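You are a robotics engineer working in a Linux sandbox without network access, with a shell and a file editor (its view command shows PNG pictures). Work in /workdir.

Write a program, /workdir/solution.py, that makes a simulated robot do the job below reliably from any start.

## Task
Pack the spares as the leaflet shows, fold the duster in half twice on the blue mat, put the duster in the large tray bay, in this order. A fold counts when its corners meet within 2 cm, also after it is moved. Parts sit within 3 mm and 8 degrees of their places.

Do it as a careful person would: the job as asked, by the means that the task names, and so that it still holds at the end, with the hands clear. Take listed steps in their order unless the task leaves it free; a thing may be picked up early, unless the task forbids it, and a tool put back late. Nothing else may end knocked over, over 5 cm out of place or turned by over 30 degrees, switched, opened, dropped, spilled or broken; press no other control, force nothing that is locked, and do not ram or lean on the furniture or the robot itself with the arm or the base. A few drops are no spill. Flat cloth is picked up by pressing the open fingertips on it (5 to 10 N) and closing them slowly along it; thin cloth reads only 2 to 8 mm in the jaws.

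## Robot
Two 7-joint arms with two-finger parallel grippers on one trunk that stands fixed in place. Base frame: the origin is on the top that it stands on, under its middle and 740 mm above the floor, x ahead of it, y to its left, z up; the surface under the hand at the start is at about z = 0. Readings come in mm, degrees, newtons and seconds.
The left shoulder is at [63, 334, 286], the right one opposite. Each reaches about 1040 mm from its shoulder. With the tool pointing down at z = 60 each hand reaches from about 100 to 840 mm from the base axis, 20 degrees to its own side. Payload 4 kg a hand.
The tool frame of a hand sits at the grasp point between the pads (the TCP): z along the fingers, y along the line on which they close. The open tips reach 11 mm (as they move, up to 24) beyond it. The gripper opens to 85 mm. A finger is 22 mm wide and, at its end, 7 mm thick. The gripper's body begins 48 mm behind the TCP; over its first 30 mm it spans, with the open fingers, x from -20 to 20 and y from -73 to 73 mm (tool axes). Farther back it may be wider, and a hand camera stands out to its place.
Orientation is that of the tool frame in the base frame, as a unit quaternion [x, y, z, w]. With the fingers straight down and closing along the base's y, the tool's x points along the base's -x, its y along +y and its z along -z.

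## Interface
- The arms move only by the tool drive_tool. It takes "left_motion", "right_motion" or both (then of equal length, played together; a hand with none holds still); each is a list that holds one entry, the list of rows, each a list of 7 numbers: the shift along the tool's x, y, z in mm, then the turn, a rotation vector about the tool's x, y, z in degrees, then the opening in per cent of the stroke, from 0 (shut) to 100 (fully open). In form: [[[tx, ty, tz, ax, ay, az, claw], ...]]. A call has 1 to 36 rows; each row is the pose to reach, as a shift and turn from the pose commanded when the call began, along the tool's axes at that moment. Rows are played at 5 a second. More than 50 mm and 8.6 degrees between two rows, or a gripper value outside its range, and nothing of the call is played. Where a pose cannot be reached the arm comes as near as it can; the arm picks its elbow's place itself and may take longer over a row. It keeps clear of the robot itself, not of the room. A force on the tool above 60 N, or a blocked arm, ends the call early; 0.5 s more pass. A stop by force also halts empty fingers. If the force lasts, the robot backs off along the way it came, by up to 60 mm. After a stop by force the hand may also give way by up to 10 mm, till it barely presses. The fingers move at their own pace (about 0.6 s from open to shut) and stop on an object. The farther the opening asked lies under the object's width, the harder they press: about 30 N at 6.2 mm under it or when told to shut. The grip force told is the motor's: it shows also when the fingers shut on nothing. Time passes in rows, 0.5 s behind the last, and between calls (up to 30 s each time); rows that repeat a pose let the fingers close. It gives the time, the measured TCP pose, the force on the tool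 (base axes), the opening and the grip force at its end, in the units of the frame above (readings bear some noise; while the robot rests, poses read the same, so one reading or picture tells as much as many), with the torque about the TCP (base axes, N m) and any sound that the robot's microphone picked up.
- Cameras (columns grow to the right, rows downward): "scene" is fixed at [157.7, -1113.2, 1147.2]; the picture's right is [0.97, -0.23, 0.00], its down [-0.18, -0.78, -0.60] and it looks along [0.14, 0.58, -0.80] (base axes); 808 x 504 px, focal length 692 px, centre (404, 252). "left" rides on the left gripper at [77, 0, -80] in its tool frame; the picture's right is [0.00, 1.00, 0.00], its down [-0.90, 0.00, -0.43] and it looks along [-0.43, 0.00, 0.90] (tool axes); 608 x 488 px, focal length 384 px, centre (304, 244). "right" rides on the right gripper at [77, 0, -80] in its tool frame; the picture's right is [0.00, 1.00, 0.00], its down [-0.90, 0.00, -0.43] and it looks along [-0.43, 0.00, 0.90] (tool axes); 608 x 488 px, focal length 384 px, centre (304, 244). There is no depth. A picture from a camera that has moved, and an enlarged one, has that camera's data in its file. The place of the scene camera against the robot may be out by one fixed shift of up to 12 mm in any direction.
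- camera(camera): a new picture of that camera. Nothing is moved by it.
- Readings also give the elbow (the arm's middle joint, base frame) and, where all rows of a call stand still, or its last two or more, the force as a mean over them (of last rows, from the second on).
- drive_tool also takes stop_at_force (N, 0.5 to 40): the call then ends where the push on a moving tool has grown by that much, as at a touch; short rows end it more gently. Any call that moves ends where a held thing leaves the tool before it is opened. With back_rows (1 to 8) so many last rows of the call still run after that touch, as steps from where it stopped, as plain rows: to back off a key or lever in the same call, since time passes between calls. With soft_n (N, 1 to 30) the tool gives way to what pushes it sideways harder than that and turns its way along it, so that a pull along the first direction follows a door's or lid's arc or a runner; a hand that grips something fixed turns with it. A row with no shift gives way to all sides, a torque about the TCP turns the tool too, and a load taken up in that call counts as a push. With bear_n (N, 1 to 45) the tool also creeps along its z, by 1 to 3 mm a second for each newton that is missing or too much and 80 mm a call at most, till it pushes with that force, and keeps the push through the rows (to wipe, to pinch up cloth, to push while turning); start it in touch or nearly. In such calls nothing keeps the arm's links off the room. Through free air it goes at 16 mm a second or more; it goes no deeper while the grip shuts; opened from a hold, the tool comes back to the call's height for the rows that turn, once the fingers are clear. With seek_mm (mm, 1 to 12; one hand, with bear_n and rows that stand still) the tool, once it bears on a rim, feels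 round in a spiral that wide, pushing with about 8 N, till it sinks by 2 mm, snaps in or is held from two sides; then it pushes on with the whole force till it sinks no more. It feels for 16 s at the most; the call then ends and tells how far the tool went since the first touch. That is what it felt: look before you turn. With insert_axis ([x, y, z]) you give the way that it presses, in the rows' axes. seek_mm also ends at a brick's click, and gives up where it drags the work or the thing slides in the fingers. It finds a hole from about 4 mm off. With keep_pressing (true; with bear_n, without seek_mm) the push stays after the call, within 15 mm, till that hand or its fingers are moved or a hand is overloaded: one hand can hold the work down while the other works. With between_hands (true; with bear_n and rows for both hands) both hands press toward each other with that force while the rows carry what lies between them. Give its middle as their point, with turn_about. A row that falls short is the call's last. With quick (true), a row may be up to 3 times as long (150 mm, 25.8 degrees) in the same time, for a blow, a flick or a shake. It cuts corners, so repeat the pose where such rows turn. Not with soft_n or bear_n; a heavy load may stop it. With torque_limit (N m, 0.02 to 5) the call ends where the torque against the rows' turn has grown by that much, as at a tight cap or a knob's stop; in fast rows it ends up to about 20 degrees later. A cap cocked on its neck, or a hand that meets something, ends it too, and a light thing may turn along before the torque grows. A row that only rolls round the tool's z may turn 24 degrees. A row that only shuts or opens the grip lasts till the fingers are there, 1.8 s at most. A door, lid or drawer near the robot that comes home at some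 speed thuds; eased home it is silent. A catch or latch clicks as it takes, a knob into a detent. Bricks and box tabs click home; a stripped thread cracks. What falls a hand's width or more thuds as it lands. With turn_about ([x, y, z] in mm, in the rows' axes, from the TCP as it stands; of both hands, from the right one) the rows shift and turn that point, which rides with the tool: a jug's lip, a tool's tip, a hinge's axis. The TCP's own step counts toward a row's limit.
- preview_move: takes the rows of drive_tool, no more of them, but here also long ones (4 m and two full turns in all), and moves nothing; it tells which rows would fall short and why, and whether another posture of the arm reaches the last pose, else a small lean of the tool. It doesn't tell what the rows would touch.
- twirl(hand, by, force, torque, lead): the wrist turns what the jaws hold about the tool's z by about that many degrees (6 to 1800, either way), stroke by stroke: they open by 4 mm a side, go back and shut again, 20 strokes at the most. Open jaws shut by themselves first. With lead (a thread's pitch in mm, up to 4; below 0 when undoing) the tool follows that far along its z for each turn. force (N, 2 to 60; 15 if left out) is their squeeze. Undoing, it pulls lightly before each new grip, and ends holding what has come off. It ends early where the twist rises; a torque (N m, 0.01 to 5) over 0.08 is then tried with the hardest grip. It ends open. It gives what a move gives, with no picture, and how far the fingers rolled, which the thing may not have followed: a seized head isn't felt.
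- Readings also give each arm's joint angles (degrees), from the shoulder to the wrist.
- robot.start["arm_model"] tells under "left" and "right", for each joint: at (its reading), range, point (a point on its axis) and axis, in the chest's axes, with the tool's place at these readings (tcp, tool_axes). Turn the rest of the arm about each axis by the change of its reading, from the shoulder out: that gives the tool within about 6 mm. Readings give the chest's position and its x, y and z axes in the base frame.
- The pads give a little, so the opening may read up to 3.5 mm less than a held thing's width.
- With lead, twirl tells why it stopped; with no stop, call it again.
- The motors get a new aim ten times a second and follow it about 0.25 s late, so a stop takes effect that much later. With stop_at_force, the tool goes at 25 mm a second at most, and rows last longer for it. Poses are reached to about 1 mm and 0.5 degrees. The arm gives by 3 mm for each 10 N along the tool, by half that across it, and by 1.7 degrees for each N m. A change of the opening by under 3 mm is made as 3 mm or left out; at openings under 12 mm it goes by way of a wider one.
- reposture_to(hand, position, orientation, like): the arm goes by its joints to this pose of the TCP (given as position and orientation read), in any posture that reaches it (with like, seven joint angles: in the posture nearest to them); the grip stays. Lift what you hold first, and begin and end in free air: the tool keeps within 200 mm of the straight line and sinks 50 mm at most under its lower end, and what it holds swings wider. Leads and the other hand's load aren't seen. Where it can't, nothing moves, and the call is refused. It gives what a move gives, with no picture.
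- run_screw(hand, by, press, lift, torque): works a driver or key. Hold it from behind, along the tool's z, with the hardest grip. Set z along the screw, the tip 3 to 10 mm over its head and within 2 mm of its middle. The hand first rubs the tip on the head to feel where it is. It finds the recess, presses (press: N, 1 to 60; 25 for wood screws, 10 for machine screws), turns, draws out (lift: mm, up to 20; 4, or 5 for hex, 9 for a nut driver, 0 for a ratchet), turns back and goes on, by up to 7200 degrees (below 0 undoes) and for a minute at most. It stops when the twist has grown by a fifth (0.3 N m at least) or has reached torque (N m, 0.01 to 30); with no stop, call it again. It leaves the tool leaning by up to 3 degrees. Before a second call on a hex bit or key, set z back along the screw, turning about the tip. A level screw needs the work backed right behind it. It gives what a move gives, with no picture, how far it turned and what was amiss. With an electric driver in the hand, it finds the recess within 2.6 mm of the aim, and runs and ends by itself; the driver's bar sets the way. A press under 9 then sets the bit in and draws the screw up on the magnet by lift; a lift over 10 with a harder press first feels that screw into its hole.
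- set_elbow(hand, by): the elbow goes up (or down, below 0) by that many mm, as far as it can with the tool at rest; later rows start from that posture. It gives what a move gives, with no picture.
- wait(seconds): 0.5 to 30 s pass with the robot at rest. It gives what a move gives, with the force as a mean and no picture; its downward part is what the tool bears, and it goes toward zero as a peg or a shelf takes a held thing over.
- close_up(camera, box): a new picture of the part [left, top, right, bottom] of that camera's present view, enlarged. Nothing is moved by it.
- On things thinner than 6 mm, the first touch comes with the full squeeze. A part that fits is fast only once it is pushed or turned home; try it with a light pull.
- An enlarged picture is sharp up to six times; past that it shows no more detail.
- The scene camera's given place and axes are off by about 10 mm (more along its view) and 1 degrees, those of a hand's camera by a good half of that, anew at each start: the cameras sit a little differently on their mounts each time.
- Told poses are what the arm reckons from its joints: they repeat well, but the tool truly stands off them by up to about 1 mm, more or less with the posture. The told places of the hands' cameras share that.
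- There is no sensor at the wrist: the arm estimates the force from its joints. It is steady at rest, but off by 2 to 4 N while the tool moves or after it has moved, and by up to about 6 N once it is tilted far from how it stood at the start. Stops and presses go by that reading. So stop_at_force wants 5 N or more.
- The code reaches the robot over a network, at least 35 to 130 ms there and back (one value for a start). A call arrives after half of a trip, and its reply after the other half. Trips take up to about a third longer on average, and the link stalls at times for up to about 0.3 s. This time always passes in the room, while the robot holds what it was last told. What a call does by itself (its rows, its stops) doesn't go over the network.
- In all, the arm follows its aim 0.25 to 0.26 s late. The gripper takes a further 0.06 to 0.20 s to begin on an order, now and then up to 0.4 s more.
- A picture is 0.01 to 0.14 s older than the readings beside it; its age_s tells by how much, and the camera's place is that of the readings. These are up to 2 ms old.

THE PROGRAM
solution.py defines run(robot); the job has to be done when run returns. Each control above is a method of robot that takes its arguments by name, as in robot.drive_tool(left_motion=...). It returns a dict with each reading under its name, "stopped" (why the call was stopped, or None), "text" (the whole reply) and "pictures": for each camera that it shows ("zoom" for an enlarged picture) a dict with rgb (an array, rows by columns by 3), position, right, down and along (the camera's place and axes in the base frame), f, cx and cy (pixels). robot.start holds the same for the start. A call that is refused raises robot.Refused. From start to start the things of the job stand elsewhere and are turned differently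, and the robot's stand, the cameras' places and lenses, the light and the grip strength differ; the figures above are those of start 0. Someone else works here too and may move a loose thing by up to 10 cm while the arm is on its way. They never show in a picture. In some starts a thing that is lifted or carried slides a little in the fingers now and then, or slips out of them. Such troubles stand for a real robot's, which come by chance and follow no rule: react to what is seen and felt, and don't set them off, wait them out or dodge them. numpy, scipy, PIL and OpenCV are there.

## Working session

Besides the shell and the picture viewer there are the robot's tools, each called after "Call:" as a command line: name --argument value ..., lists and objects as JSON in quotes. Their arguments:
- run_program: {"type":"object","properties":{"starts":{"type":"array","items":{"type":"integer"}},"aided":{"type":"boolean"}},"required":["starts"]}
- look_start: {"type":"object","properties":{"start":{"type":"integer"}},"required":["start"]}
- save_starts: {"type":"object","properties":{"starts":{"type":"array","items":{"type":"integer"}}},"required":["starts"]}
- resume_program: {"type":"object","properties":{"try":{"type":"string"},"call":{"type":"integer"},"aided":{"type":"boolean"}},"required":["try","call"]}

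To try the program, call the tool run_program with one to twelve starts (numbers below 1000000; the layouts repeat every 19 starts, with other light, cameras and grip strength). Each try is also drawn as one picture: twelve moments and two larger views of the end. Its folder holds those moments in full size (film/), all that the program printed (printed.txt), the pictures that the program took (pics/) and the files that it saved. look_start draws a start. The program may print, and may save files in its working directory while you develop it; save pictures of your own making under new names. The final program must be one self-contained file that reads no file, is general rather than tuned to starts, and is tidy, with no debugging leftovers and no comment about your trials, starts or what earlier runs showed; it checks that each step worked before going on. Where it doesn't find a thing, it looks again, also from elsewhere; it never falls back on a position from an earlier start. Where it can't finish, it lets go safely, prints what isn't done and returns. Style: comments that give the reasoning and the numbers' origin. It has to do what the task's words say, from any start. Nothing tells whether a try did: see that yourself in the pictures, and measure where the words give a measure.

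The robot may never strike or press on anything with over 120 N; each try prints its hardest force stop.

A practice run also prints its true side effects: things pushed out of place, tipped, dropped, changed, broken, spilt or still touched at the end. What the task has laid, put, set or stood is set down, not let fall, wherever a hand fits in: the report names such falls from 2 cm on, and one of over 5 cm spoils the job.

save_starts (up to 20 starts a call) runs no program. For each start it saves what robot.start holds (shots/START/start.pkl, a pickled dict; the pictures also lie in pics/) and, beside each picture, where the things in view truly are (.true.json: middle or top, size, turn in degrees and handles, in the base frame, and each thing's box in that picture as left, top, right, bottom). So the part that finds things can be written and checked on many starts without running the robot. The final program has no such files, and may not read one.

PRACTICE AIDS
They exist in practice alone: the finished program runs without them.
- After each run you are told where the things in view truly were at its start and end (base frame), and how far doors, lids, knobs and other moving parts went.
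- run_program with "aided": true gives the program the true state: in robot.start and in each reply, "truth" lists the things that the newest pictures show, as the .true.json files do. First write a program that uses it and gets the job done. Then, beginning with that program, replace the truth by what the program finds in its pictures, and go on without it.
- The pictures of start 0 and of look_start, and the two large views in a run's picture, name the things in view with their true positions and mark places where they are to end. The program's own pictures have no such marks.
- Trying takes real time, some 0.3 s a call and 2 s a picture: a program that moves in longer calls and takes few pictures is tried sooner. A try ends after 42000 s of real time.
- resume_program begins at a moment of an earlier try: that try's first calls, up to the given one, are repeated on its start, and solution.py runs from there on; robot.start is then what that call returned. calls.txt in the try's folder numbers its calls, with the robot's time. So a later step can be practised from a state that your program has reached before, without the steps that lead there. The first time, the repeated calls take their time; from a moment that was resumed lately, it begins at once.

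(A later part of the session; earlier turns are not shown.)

View /workdir/tmp/m.png

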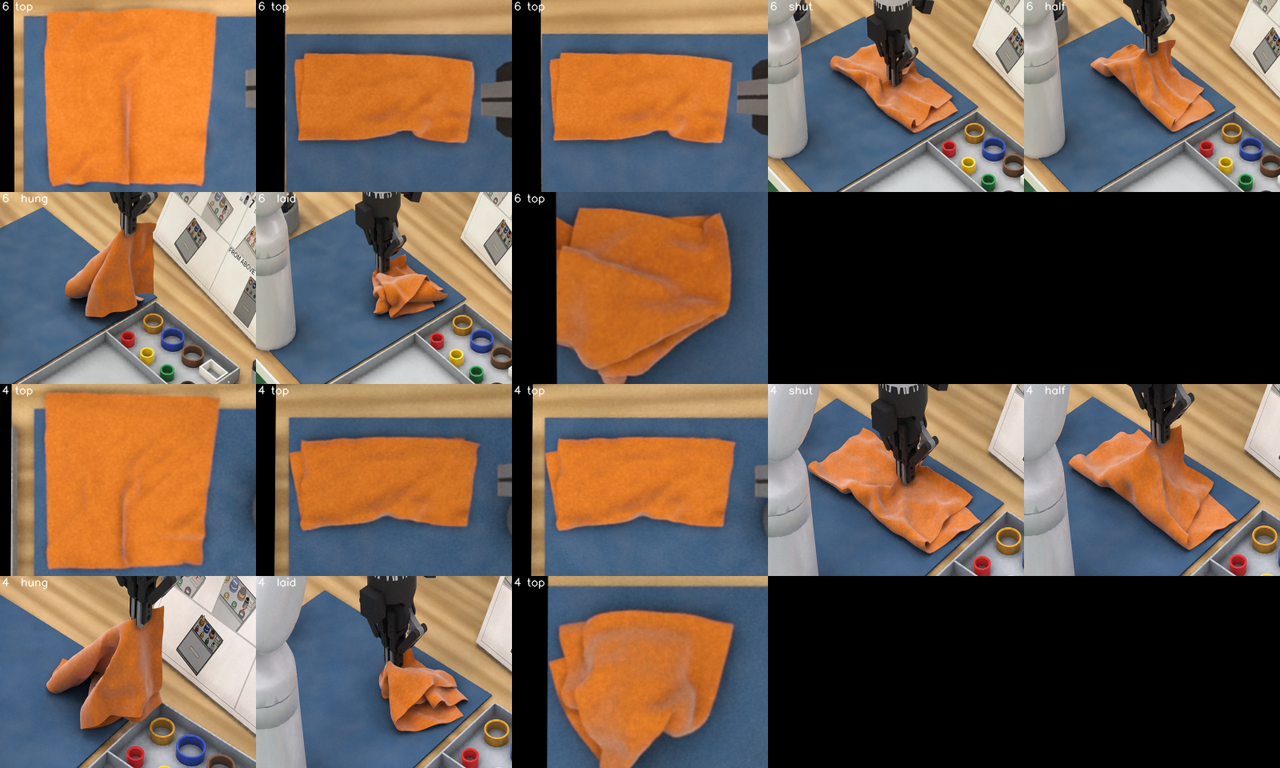

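```bash
cd /workdir; ls; wc dev/src/*.py; cat dev/src/g_fold.py
```

```text
dev
pics
runs
shots
solution.py
start0
tmp
  118   754  5328 dev/src/a_head.py
  311  2391 18852 dev/src/b_see.py
  178  1044  9132 dev/src/c_move.py
  108   746  6011 dev/src/d_bench.py
  364  2704 21497 dev/src/e_pack.py
  136  1084  8232 dev/src/f_outline.py
  460  3487 27145 dev/src/g_fold.py
   10    12   145 dev/src/z_run.py
 1685 12222 96342 total


# --------------------------------------------------------------------------- the duster

CLOTH_TOP = MAT_TOP + 2.0
# Mat coordinates that leave room for both hands between the trunk, the right arm's foot, the leaflet and the tray.
RIGHT_HEM, NEAR_HEM, FAR_HEM = 160.0, -65.0, 205.0
LAYER = 0.85    # thickness of the cloth under a pressing finger
PINCH = 45.0    # opening from which flat cloth is gathered
INSET = 18.0    # from a corner to the middle of the fingers that hold it
ABREAST, WIDEST = 195.0, 285.0   # least and greatest distance of the hands side by side


class Folder:
    """Spreads the duster, folds it and lays it in the bay."""

    def __init__(self, bench):
        self.bench, self.arms, self.mat = bench, bench.arms, bench.mat
        self.yaw = self.mat.yaw + 180   # jaws across the line between the hands, cameras toward the tray
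        self.sure = []                  # places known to be the cloth's own corners
        self.used = []                  # places where it was last held
        self.drawn = None               # the way that it was last drawn over the mat

    # ---- looking

    def view_of(self, hand, place, height):
        """The outline from right above `place`. The camera is tipped so that it shows above the fingers."""
        pose = Pose.looking(at_height(place, 0) - self.mat.u * height * np.tan(np.radians(13)),
                            height / np.cos(np.radians(13)), self.yaw, 13)
        return Outline(self.bench.look(hand, pose), CLOTH_TOP)

    def survey(self, height=540.0, place=None):
        """The whole outline, wherever the duster has got to."""
        mat = self.mat
        place = mat(0, 70) if place is None else place
        self.bench.park("right")
        for hand, place in (("left", place), ("left", mat(-120, 120)), ("right", mat(300, 0)), ("left", mat(20, 250))):
            if hand == "right":
                self.bench.park("left")
            outline = self.view_of(hand, place, height)
            if outline.area and not outline.whole and np.hypot(*(outline.middle - place)[:2]) > 40:
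                outline = self.view_of(hand, outline.middle, 560)
            if outline.area:
                return outline
            self.bench.park(hand)
        raise Trouble("the duster was not found")

    # ---- taking hold

    def reach(self, hand, tips, yaw, gap=0.0, way=None):
        """The pose with the fingertips at `tips`, leaning toward `way` as much as the arm needs. By
        default that is along the fingers' width, so that both of them touch."""
        if way is None:
            way = heading(yaw) * np.sign(heading(yaw) @ (SHOULDER[hand] - tips))
        pose = Pose.of_tips(tips, yaw, 0 * UP, gap)
        for _ in range(3):
            pose = Pose.of_tips(tips, yaw, Pose(pose.place, yaw).eased(hand, way).lean, gap)
        return pose

    def strain(self, hand, grip):
        """How awkward a grip is, from 0 on; infinite if the hand would be too near the tray or the leaflet."""
        u, v = self.mat.local(grip.place)
        lean = np.linalg.norm(grip.lean)
        clear = u < 188 and v < (220 if u > -20 else 300) and lean < 36 and np.hypot(*grip.place[:2]) > 80
        return lean / 100 + max(abs(grip.yaw - 110) - 60, 0) / 200 if clear else np.inf

    def corner_grip(self, hand, outline, corner, toward):
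        """Jaws across the hem that runs from this corner toward the other hand, the outer finger off the cloth."""
        hem = unit(sum(corner.edges)) if corner.angle < 60 else max(corner.edges, key=lambda edge: edge @ toward)
        hem = hem if hem @ toward > 0.7 else toward
        frame = Frame(corner.place, bearing(hem))
        along, across = frame.local(outline.points).T
        under = across[(abs(along - INSET) < 8) & (abs(across) < 45)]
        side = np.sign(frame.v @ (outline.middle - corner.place))
        # 6 mm inside the hem; a tip that is narrower than the jaws is taken by its middle.
        if len(under) == 0:
            offset = 0.0
        elif np.ptp(under) > 6 and (abs(along - INSET)[abs(across) < 45] < 2).sum() > 5 and np.ptp(under) < 34:
            offset = (under.max() + under.min()) / 2
        else:
            offset = side * (np.percentile(side * under, 15) + 6)
        yaw = bearing(hem if hand == "left" else -hem) + 180
        return self.reach(hand, frame(INSET, offset, CLOTH_TOP), 135 + wrap(yaw - 135), PINCH)

    def holding(self, *hands):
        return all(self.arms.width(hand) > 1.0 for hand in hands)   # empty jaws read 0

    def pinch(self, grips):
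        """Press the open fingertips on the cloth and shut them slowly."""
        arms = self.arms
        if not arms.go(**{hand: grip.shifted(85 * UP) for hand, grip in grips.items()}):
            return False
        arms.go(15.0, **{hand: grip.shifted(18 * UP) for hand, grip in grips.items()})
        for hand in grips:
            for _ in range(2):
                if arms.force(hand)[2] < 3.5:
                    arms.touch(hand, arms.aim[hand].place[2] - grips[hand].place[2] + 9)
        for _ in range(3):   # cloth that slides from under a finger ends the call, as if it had been dropped
            wide = max(arms.width(hand) for hand in grips)
            if wide < 13 or arms.play({hand: [arms.aim[hand].but(gap=gap) for gap in closing(wide)] for hand in grips}, bear_n=7):
                break
        log("  pinched", *[(h[0], round(arms.measured(h).place[2]), arms.width(h)) for h in grips])
        return self.holding(*grips)

    def let_go(self, *hands, gap=36.0):
        self.arms.jaws(3, **{hand: gap for hand in hands})
        self.arms.lift(130, *hands, step=15.0)

    def ready(self):
        """Poses from which the hands can get to any grips side by side."""
        return {"left": Pose(self.mat(-80, 100, 220), self.yaw), "right": Pose(self.mat(160, 100, 220), self.yaw)}

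    def abreast(self, us, path):
        """Poses that take the fingertips of the hands, each at its u, along a path of (v, z)."""
        return {hand: [self.reach(hand, self.mat(u, v, z), self.yaw, way=-self.mat.v) for v, z in path] for hand, u in us.items()}

    def track(self, us, path, step=20.0):
        return self.arms.go(step, -self.mat.v, **self.abreast(us, path))

    def raising(self, grips, us, z):
        """Poses from two grips up to the height z over the mat's middle. The hands swing round each
        other, since on straight lines they could come too close."""
        starts = {hand: grip.shifted(60 * UP).but(gap=0.0) for hand, grip in grips.items()}
        ends = self.abreast(us, [(100, z)])
        rows = {hand: [starts[hand]] for hand in HANDS}
        for t in (0.25, 0.5, 0.75, 1.0):
            left, right = (starts[hand].toward(ends[hand][0], t) for hand in HANDS)
            line = right.place - left.place
            apart = unit(line) * max(us["right"] - us["left"] - np.linalg.norm(line), 0) / 2
            rows["left"].append(left.shifted(-apart).eased("left"))
            rows["right"].append(right.shifted(apart).eased("right"))
        return rows

    @staticmethod
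    def stations(grips, beyond):
        """The hands' u that keep their distance, with `beyond` mm of cloth outside the right one."""
        span = min(np.hypot(*(grips["right"].place - grips["left"].place)[:2]), WIDEST)
        return {"left": RIGHT_HEM - beyond - span, "right": RIGHT_HEM - beyond}

    # ---- spreading

    def rate(self, corner):
        def among(places):
            return any(np.hypot(*(corner.place - p)[:2]) < 35 for p in places)
        return corner.clean + 0.2 * (corner.angle < 100) + 0.4 * among(self.sure) - 0.3 * among(self.used)

    def best_pair(self, outline):
        """The two places most likely to be the ends of one hem, and the grips for them; None if there are none."""
        plans = []
        for left, right in outline.pairs():
            span = np.linalg.norm(right.place - left.place)
            toward = unit(right.place - left.place)
            # The arms can cross only a little. Two doubled corners would just keep the folds between them.
            if span > ABREAST + 2 * INSET and toward[1] < 0.5 and max(left.clean, right.clean) > 0.55:
                grips = {"left": self.corner_grip("left", outline, left, toward),
                         "right": self.corner_grip("right", outline, right, -toward)}
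                merit = self.rate(left) + self.rate(right) - sum(self.strain(*g) for g in grips.items())
                merit += (span < DUSTER + 15) * (0.3 + 0.5 * outline.straight(left.place, right.place))
                plans.append((merit, (left, right), grips))
        for merit, pair, grips in sorted((p for p in plans if p[0] > -np.inf), key=lambda plan: -plan[0])[:8]:
            up = self.raising(grips, self.stations(grips, INSET + pair[1].short), 290)
            if self.arms.can({hand: [self.ready()[hand], grip.shifted(85 * UP), grip] + up[hand] for hand, grip in grips.items()}):
                log(" pair", merit, *[c.clean for c in pair], *[c.short for c in pair], *[self.mat.local(g.place) for g in grips.values()],
                    *[round(g.yaw) for g in grips.values()], np.linalg.norm(grips["right"].lean))
                return pair, grips
            log(" cannot", merit, *[self.mat.local(g.place) for g in grips.values()])
        return None

    def lay_out(self, beyond, onward, stretch):
        """Hang the duster from both hands and lay it out toward the far (1) or near (-1) side of the mat."""
        mat, arms = self.mat, self.arms
        us = self.stations(arms.aim, beyond)
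        arms.go(25.0, **self.raising(arms.aim, us, 290))
        room = us["left"] - (us["right"] - WIDEST)
        if stretch and room > 15 and self.holding(*HANDS):
            # A stop at 5 N comes some 15 mm after the cloth is taut, as the arms give.
            arms.go(5.0, left=arms.aim["left"].shifted(-room * mat.u), stop_at_force=5)
            us["left"] = min(us["left"], mat.local(arms.aim["left"].place)[0] + 15)
            log("  taut", us["right"] - us["left"], arms.now["stopped"] and "stop", arms.force("left") @ mat.u)
        first, last = (NEAR_HEM - 10, FAR_HEM - 15) if onward > 0 else (FAR_HEM, NEAR_HEM + 15)
        self.track(us, [(first, 290), (first, 262)], 25.0)
        # If a hand loses the cloth the call ends; the other still has to lay it down.
        for _ in HANDS:
            if self.track(us, [(last - 70 * onward, 70), (last, 12)], 15.0):
                break
        log("  held", arms.width("left"), arms.width("right"))
        self.let_go(*HANDS)
        self.used = [mat(us["left"] - INSET, last + 15 * onward), mat(RIGHT_HEM, last + 15 * onward)]
        self.drawn = onward * mat.v

    def hang_out(self, outline, pair, grips):
        left, right = (corner.place for corner in pair)
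        # It leaves the jaws cleanly only if it trails on the side where it lay when they took it. That
        # matters once it is nearly flat; till then it is laid outward, where its next corners are best reached.
        beyond = np.cross(right - left, outline.middle - left)[2] > 0
        onward = -1 if beyond and outline.area > 0.7 * DUSTER ** 2 and min(c.clean for c in pair) > 0.6 else 1
        self.arms.go(**self.ready())
        self.sure, self.used = [], [left, right]
        if self.pinch(grips):
            self.lay_out(INSET + pair[1].short, onward, stretch=not outline.straight(left, right))
        else:
            self.let_go(*HANDS)

    def drag_out(self, outline):
        """Begin afresh: hang the duster from one hand by its top layer and draw it out along the mat. What
        trails farthest is a corner. Hung from that as well, it shows the next corner along a hem."""
        mat, arms = self.mat, self.arms
        plans = []
        for corner in outline.corners():
            inward = unit(sum(corner.edges))
            for hand in HANDS:
                grip = self.reach(hand, corner.place + 40 * inward, 135 + wrap(bearing(inward) - 45, 180), PINCH)
                plans.append((self.rate(corner) - self.strain(hand, grip) - (hand == "right"), hand, grip, corner))
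        for _, hand, grip, corner in sorted(plans, key=lambda plan: -plan[0]):
            self.bench.park("left" if hand == "right" else "right")
            if arms.can({hand: [grip.shifted(85 * UP), grip]}):
                break
        log(" drag", hand, mat.local(grip.place), grip.yaw)
        self.sure, self.used = [], [corner.place]
        if self.pinch({hand: grip}):
            start, end = (mat(150, 40, 400), mat(-140, 180, 40)) if hand == "left" else (mat(-90, 130, 400), mat(150, 110, 40))
            arms.lift(250, hand, step=25.0)
            arms.go(25.0, **{hand: Pose(start, self.yaw)})
            arms.go(20.0, **{hand: Pose(end, self.yaw)})
            self.used, self.drawn = [], unit(at_height(end - start, 0))
            if hand == "left" and self.holding(hand):
                outline = self.view_tail()
                tail = min(outline.corners() if outline.area else [], key=lambda c: c.place @ self.drawn, default=None)
                if tail is not None:
                    grip = self.corner_grip("right", outline, tail, unit(at_height(end - tail.place, 0)))
                    log(" tail", mat.local(grip.place), grip.yaw, np.linalg.norm(grip.lean))
                    if self.strain("right", grip) < np.inf and arms.can({"right": [grip.shifted(85 * UP), grip]}):
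                        if self.pinch({"right": grip}):
                            self.lay_out(INSET, 1, stretch=True)
                            self.sure = self.used[1:]
                            return
                        self.let_go("right")
        self.let_go(hand)

    def view_tail(self):
        return Outline(self.bench.look("right", Pose.looking(self.mat(20, 100), 420, self.yaw, 20)), CLOTH_TOP)

    def lies_flat(self, outline):
        quad = outline.quad(self.mat.yaw)
        short, bulge = outline.misfit(quad)
        log(" flat?", outline.area / DUSTER ** 2, lengths(quad), short, bulge, outline.flat.sum() / outline.area)
        return quad if outline.whole and np.all(abs(lengths(quad) - DUSTER) < 12) and short.max() < 12 and bulge < 14 else None

    def spread(self):
        """Lay the duster out again and again, each time by its best corners, until it lies flat. Gives its corners."""
        best, stale = 0.0, 0
        for _ in range(ROUNDS):
            outline = self.survey()
            if (quad := self.lies_flat(outline)) is not None:
                return quad
            if self.drawn is not None:   # what trails farthest lies farthest from the hands, and of a square that is a corner
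                self.sure.append(outline.points[np.argmin(outline.points @ self.drawn)])
                self.drawn = None
            open_part = outline.area / DUSTER ** 2
            best, stale = (open_part, 0) if open_part > min(best + 0.08, 0.8) else (best, stale + 1)
            if stale < 2 and (plan := self.best_pair(outline)) is not None:
                self.hang_out(outline, *plan)
            else:
                self.drag_out(outline)
                best, stale = 0.0, 0
        raise Trouble("the duster could not be spread flat")

    # ---- smoothing

    def pressing(self, hand, place, yaw, layers, *heights, floor=MAT_TOP):
        """Poses of the shut fingers at these heights over where they would press that many layers flat."""
        lean = np.linalg.norm(self.reach(hand, at_height(place, floor), yaw, way=-self.mat.v).lean)
        touch = floor + LAYER * layers + 7 * np.sin(np.radians(lean))   # leaning, they touch with an edge
        return [self.reach(hand, at_height(place, touch + z), yaw, way=-self.mat.v) for z in heights]

    def pat(self, hand, yaw, spots, layers, floor=MAT_TOP):
        """Press the shut fingers on each spot with about 10 N, which takes the creases of a grip out. They
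        come straight down: the cloth clings to them, so that any stroke would pleat it. False if out of reach."""
        # The last rows are short so as not to strike; 3 mm is what the arm gives at 10 N.
        rows = [pose for spot in spots for pose in self.pressing(hand, spot, yaw, layers, 22, 8, 2, -3, -3, 22, floor=floor)]
        over = rows[0].shifted(50 * UP)
        if not self.arms.can({hand: [over] + rows[3::6]}):
            return False
        self.arms.go(**{hand: over})
        self.arms.go(30.0, -self.mat.v, **{hand: rows})
        self.arms.lift(110, hand)
        return True

    def dress(self, quad, layers, *corners):
        """Pat these corners of the quad flat, from the inside out."""
        for k in corners:
            along, across = (unit(quad[j] - quad[k]) for j in (k ^ 1, 3 - k))
            spots = [quad[k] + u * along + v * across for v in (33, 19, 5) for u in (29, 9)]
            for hand, other, yaw in (("left", "right", self.yaw), ("left", "right", self.yaw + 180), ("right", "left", self.yaw)):
                self.bench.park(other)
                if self.pat(hand, yaw % 330, spots, layers):
                    break
                log("  no pat", k, hand, yaw)

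    def corner(self, hand, quad, k, floor=0.0):
        """A close look at the far right (0) or far left (1) corner of a stack: where the top layer's corner
        is, and the one that shows farthest from it."""
        frame = Frame(quad[k], bearing(quad[0] - quad[1]) + 90 * k)
        view = self.bench.look(hand, Pose.looking(frame(-50, -20, floor) if k else frame(-38, -38, floor), 230, self.yaw + 45 + 45 * k, 19))
        top, other = (frame(*p) for p in layers_at(view, frame))
        log("  corner", k, self.mat.local(top), self.mat.local(other), snap=view)
        return top, other

    def draw(self, start, way, layers):
        """Move the top layer by one finger. The others stay, as the mat holds better than cloth on cloth."""
        rows = (self.pressing("left", start, self.yaw, layers, 60, 8, 2, -1, -1)
                + self.pressing("left", start + way, self.yaw, layers, -1, -1, 22))
        self.arms.go(left=rows[0])
        self.arms.go(8.0, -self.mat.v, left=rows[1:])
        self.arms.lift(110, "left")

    def even_up(self, quad):
        """Draw the top layer's corners up to the bottom layer's. Cloth can be pulled but not pushed, which is
        why that layer was laid short. It moves like a sheet of paper: out as the fold rolls, and round, so that
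        for each mm to the right its left corner goes 0.65 mm out and its right corner as much in."""
        frame, goals = Frame(quad[0], bearing(quad[0] - quad[1])), None
        for _ in range(4):
            tops, others = zip(*(self.corner("left", quad, k) for k in (0, 1)))
            goals = goals or others
            right, left = frame.local(np.array(goals)) - frame.local(np.array(tops))
            # As the inner layer of the second fold, its left end will gain some 8 mm.
            aside = (right[0] + left[0] + P["gain"] + 0.65 * (left[1] - right[1])) / (2 + 2 * 0.65 ** 2)
            ways = [np.array([aside, max((left[1] + right[1]) / 2 - side * 0.65 * aside, 0)]) for side in (1, -1)]
            k = int(ways[1] @ (-1, 1) > ways[0] @ (1, 1))
            log(" even", right, left, *ways, k, snap=1)
            if ways[k] @ (1 - 2 * k, 1) < 4:
                break
            self.draw(tops[k] - 13 * (frame.v + (1 - 2 * k) * frame.u), frame(*ways[k]) - frame.centre, 2)

    # ---- folding

    def fold_once(self, quad):
        """Lift it by its midline, so that both halves hang equally long, and lay them toward the near side."""
        left, right = (quad[1] + quad[2]) / 2, (quad[0] + quad[3]) / 2
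        along = unit(right - left)
        yaw, off = 135 + wrap(bearing(along) + 45), P["bias"] * np.cross(UP, along)
        grips = {"left": self.reach("left", left + 35 * along + off, yaw, PINCH), "right": self.reach("right", right - 35 * along + off, yaw, PINCH)}
        self.arms.go(**self.ready())
        if self.pinch(grips):
            us = self.stations(self.arms.aim, 28)
            self.arms.go(15.0, **self.raising(self.arms.aim, us, 166))
            self.track(us, [(205, 166)])
            self.track(us, [(190, 136), (153, 101), (115, 61), (75, 26), (35, 12)], 12.0)
            log("  held", self.arms.width("left"), self.arms.width("right"))
        self.let_go(*HANDS, gap=34.0)

    def shove(self, hem, inward, yaw, layers, depth):
        """Take all layers at a hem with the right hand and raise them a little; False, with the hand clear, if
        one stayed behind. A pinch would gather only the top layer. Here one finger stands on the cloth, `depth`
        from the hem, and the other on the mat, and that one shoves the hems up to the first. The hand rolls as
        it shuts, so that both stay down on their two levels."""
        arms, step = self.arms, P["step"] * layers
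        poses = [Pose.of_tips(at_height(hem, MAT_TOP + step / 2) + (depth - max(gap, 8) / 2) * inward, 135 + wrap(yaw - 135),
                              np.degrees(step / (max(gap, 14) + 7)) * inward, gap) for gap in closing(depth + 8)]
        self.bench.park("left")
        if not arms.can({"right": [poses[0].shifted(60 * UP), poses[0], poses[-1]]}):
            log("  no shove")
            return False
        arms.go(right=poses[0].shifted(60 * UP))
        arms.go(15.0, right=poses[0].shifted(12 * UP))
        arms.touch("right", 21)
        sunk = (arms.aim["right"].place - poses[0].place)[2] * UP
        arms.play({"right": [pose.shifted(sunk) for pose in poses]}, bear_n=12)
        shut = arms.aim["right"].but(gap=0.0)
        log("  shoved", depth, sunk[2], arms.width("right"))
        arms.go(8.0, right=[shut.shifted(3 * inward + 15 * UP), shut.shifted(15 * inward + 24 * UP)])
        view, bare = self.bench.look("right"), Frame(hem + 9 * inward, bearing(inward))
        behind = view.plan(view.colour("orange"), bare, CLOTH_TOP, 4, 1.0).mean()
        log("  raised", arms.width("right"), behind, snap=view)
        # Jaws that stay wider than the doubled layers are propped open by a kink and grip only that.
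        if behind < 0.3 and 1.0 < arms.width("right") < 2 * LAYER * layers + 2:
            return True
        arms.go(8.0, right=[shut.shifted(3 * inward + 15 * UP), shut.shifted(2 * UP)])
        arms.play({"right": [shut.shifted(2 * UP - (gap - 4) / 2 * inward).but(gap=gap) for gap in np.linspace(14, depth, 4)]})
        arms.lift(70, "right", step=15.0)
        self.pat("right", shut.yaw, [hem + d * inward for d in (depth - 10, depth / 2, 7)], layers)
        return False

    def fold_twice(self, outline, quad, attempt):
        """Turn the left end over onto the right one like a page. False if it wasn't got hold of."""
        arms = self.arms
        # Nearer to the open hems than to the fold, as those are what must meet. Each attempt grips a little differently.
        share, depth = P["grips2"][attempt % 4]
        start, end = (share * far + (1 - share) * near for far, near in ((quad[1], quad[2]), (quad[0], quad[3])))
        along = unit(end - start)
        start = outline.edge(start, along)
        if not self.shove(start, along, bearing(along) + 270, 2, depth):
            return False
        yaw, hinge = arms.aim["right"].yaw, at_height((start + end) / 2, 0)
        radius = (end - start) @ along / 2 - depth + 4
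        # Low, so that the fold rolls along: from a high arch the inner layer would fall ahead of the hand.
        # The fingers lean over with the page, so that the hem flops outward when they open.
        arms.go(12.0, right=[Pose.of_tips(hinge - (radius + P["long"] * t) * np.cos(np.pi * t) * along
                                          + (8 + P["z"] * t + P["arc"] * np.sin(np.pi * t)) * UP, yaw, -P["lean"] * t * along, 0.0)
                             for t in np.linspace(0, 1, 9)[2:]])
        log("  held", arms.width("right"), snap=1)
        arms.jaws(2, right=P["open"])
        out = arms.aim["right"].but(lean=-P["lean2"] * along)
        arms.go(6.0, right=[out.shifted(P["out"] * along + P["up"] * UP), out.shifted((P["out"] + 5) * along + 60 * UP)])
        log("  turned", snap=1)
        across = unit(quad[0] - quad[3])
        self.pat("right", yaw, [quad[0] - u * along - v * across for u in (20, 4) for v in (87, 67, 47, 27, 7)], 4)
        return True

    def put_away(self, outline, quad, attempt):
        """Take it by the hem that has all four corners at its end, so that they can't part, and lay it in the bay."""
        arms, tray = self.arms, self.bench.tray
        along = unit(quad[0] - quad[1])
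        inward = np.cross(along, UP)
        aside, depth = P["grips4"][attempt % 4]
        if not self.shove(outline.edge(quad[0] - aside * along, inward), inward, bearing(along) + 180, 4, depth):
            return False
        held = arms.aim["right"].but(lean=0 * UP)
        arms.go(15.0, right=[held.shifted(d * inward + z * UP) for d, z in ((15, 66), (25, 140))])
        log("  hung", arms.width("right"), snap=1)
        v = BAY_CENTRE[1] + (outline.middle - held.place) @ along   # the grip is off the middle
        arms.go(20.0, right=[Pose(tray(u, w, 200), tray.yaw + yaw) for u, w, yaw in ((-70, 10, 135), (-70, v, 90))])
        arms.go(12.0, -tray.u, right=[Pose(tray(u, v, z), tray.yaw + 90) for u, z in ((-70, 150), (-55, 120), (-15, 75), (77 - depth, 38))])
        log("  held", arms.width("right"), snap=1)
        arms.play({"right": [arms.aim["right"].shifted(tray.u * (gap - 4) / 2).but(gap=gap) for gap in np.linspace(14, depth - 6, 4)]})
        arms.lift(130, "right", step=15.0)
        log("  open", snap=1)
        self.pat("right", tray.yaw + 90, [tray(u, v + w) for u in (35, 50, 65) for w in (0, 5 - aside / 2, 7 - aside)], 4, TRAY_FLOOR)
        return True

    def measure(self, hand, place, height):
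        self.bench.park("left" if hand == "right" else "right")
        outline = self.view_of(hand, place, height)
        quad = outline.quad(self.mat.yaw)
        log(" measure", lengths(quad), *outline.misfit(quad), outline.whole, show=True)
        return outline, quad

    def fold_and_stow(self):
        quad = self.spread()
        self.dress(quad, 1, 0, 3, 2, 1)
        self.fold_once(self.measure("left", quad.mean(axis=0), 540)[1])
        quad = self.measure("left", self.mat(45, 85), 460)[1]
        self.dress(quad, 2, 0, 1)
        self.even_up(quad)
        self.finish()

    def finish(self):
        any(self.fold_twice(*self.measure("left", self.mat(45, 85), 460), k) for k in range(4))
        any(self.put_away(*self.measure("left", self.mat(100, 85), 330), k) for k in range(4))
        self.measure("right", self.bench.tray(*BAY_CENTRE), 300)


def closing(wide):
    """Openings for a slow pinch. Under 12 mm each step would go by way of a wider one, so the last stretch is one step."""
    return [wide, wide, wide, *np.arange(wide - 4, 12.5, -4), 0, 0, 0]


ROUNDS = 7
P = dict(long=2, arc=30, z=10, lean=35, lean2=10, open=22.0, out=45, up=2, step=0.85, gain=6, bias=0,
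         grips2=((0.62, 50), (0.55, 54), (0.68, 47), (0.5, 57)), grips4=((48, 38), (62, 46), (40, 52), (55, 32)))
```

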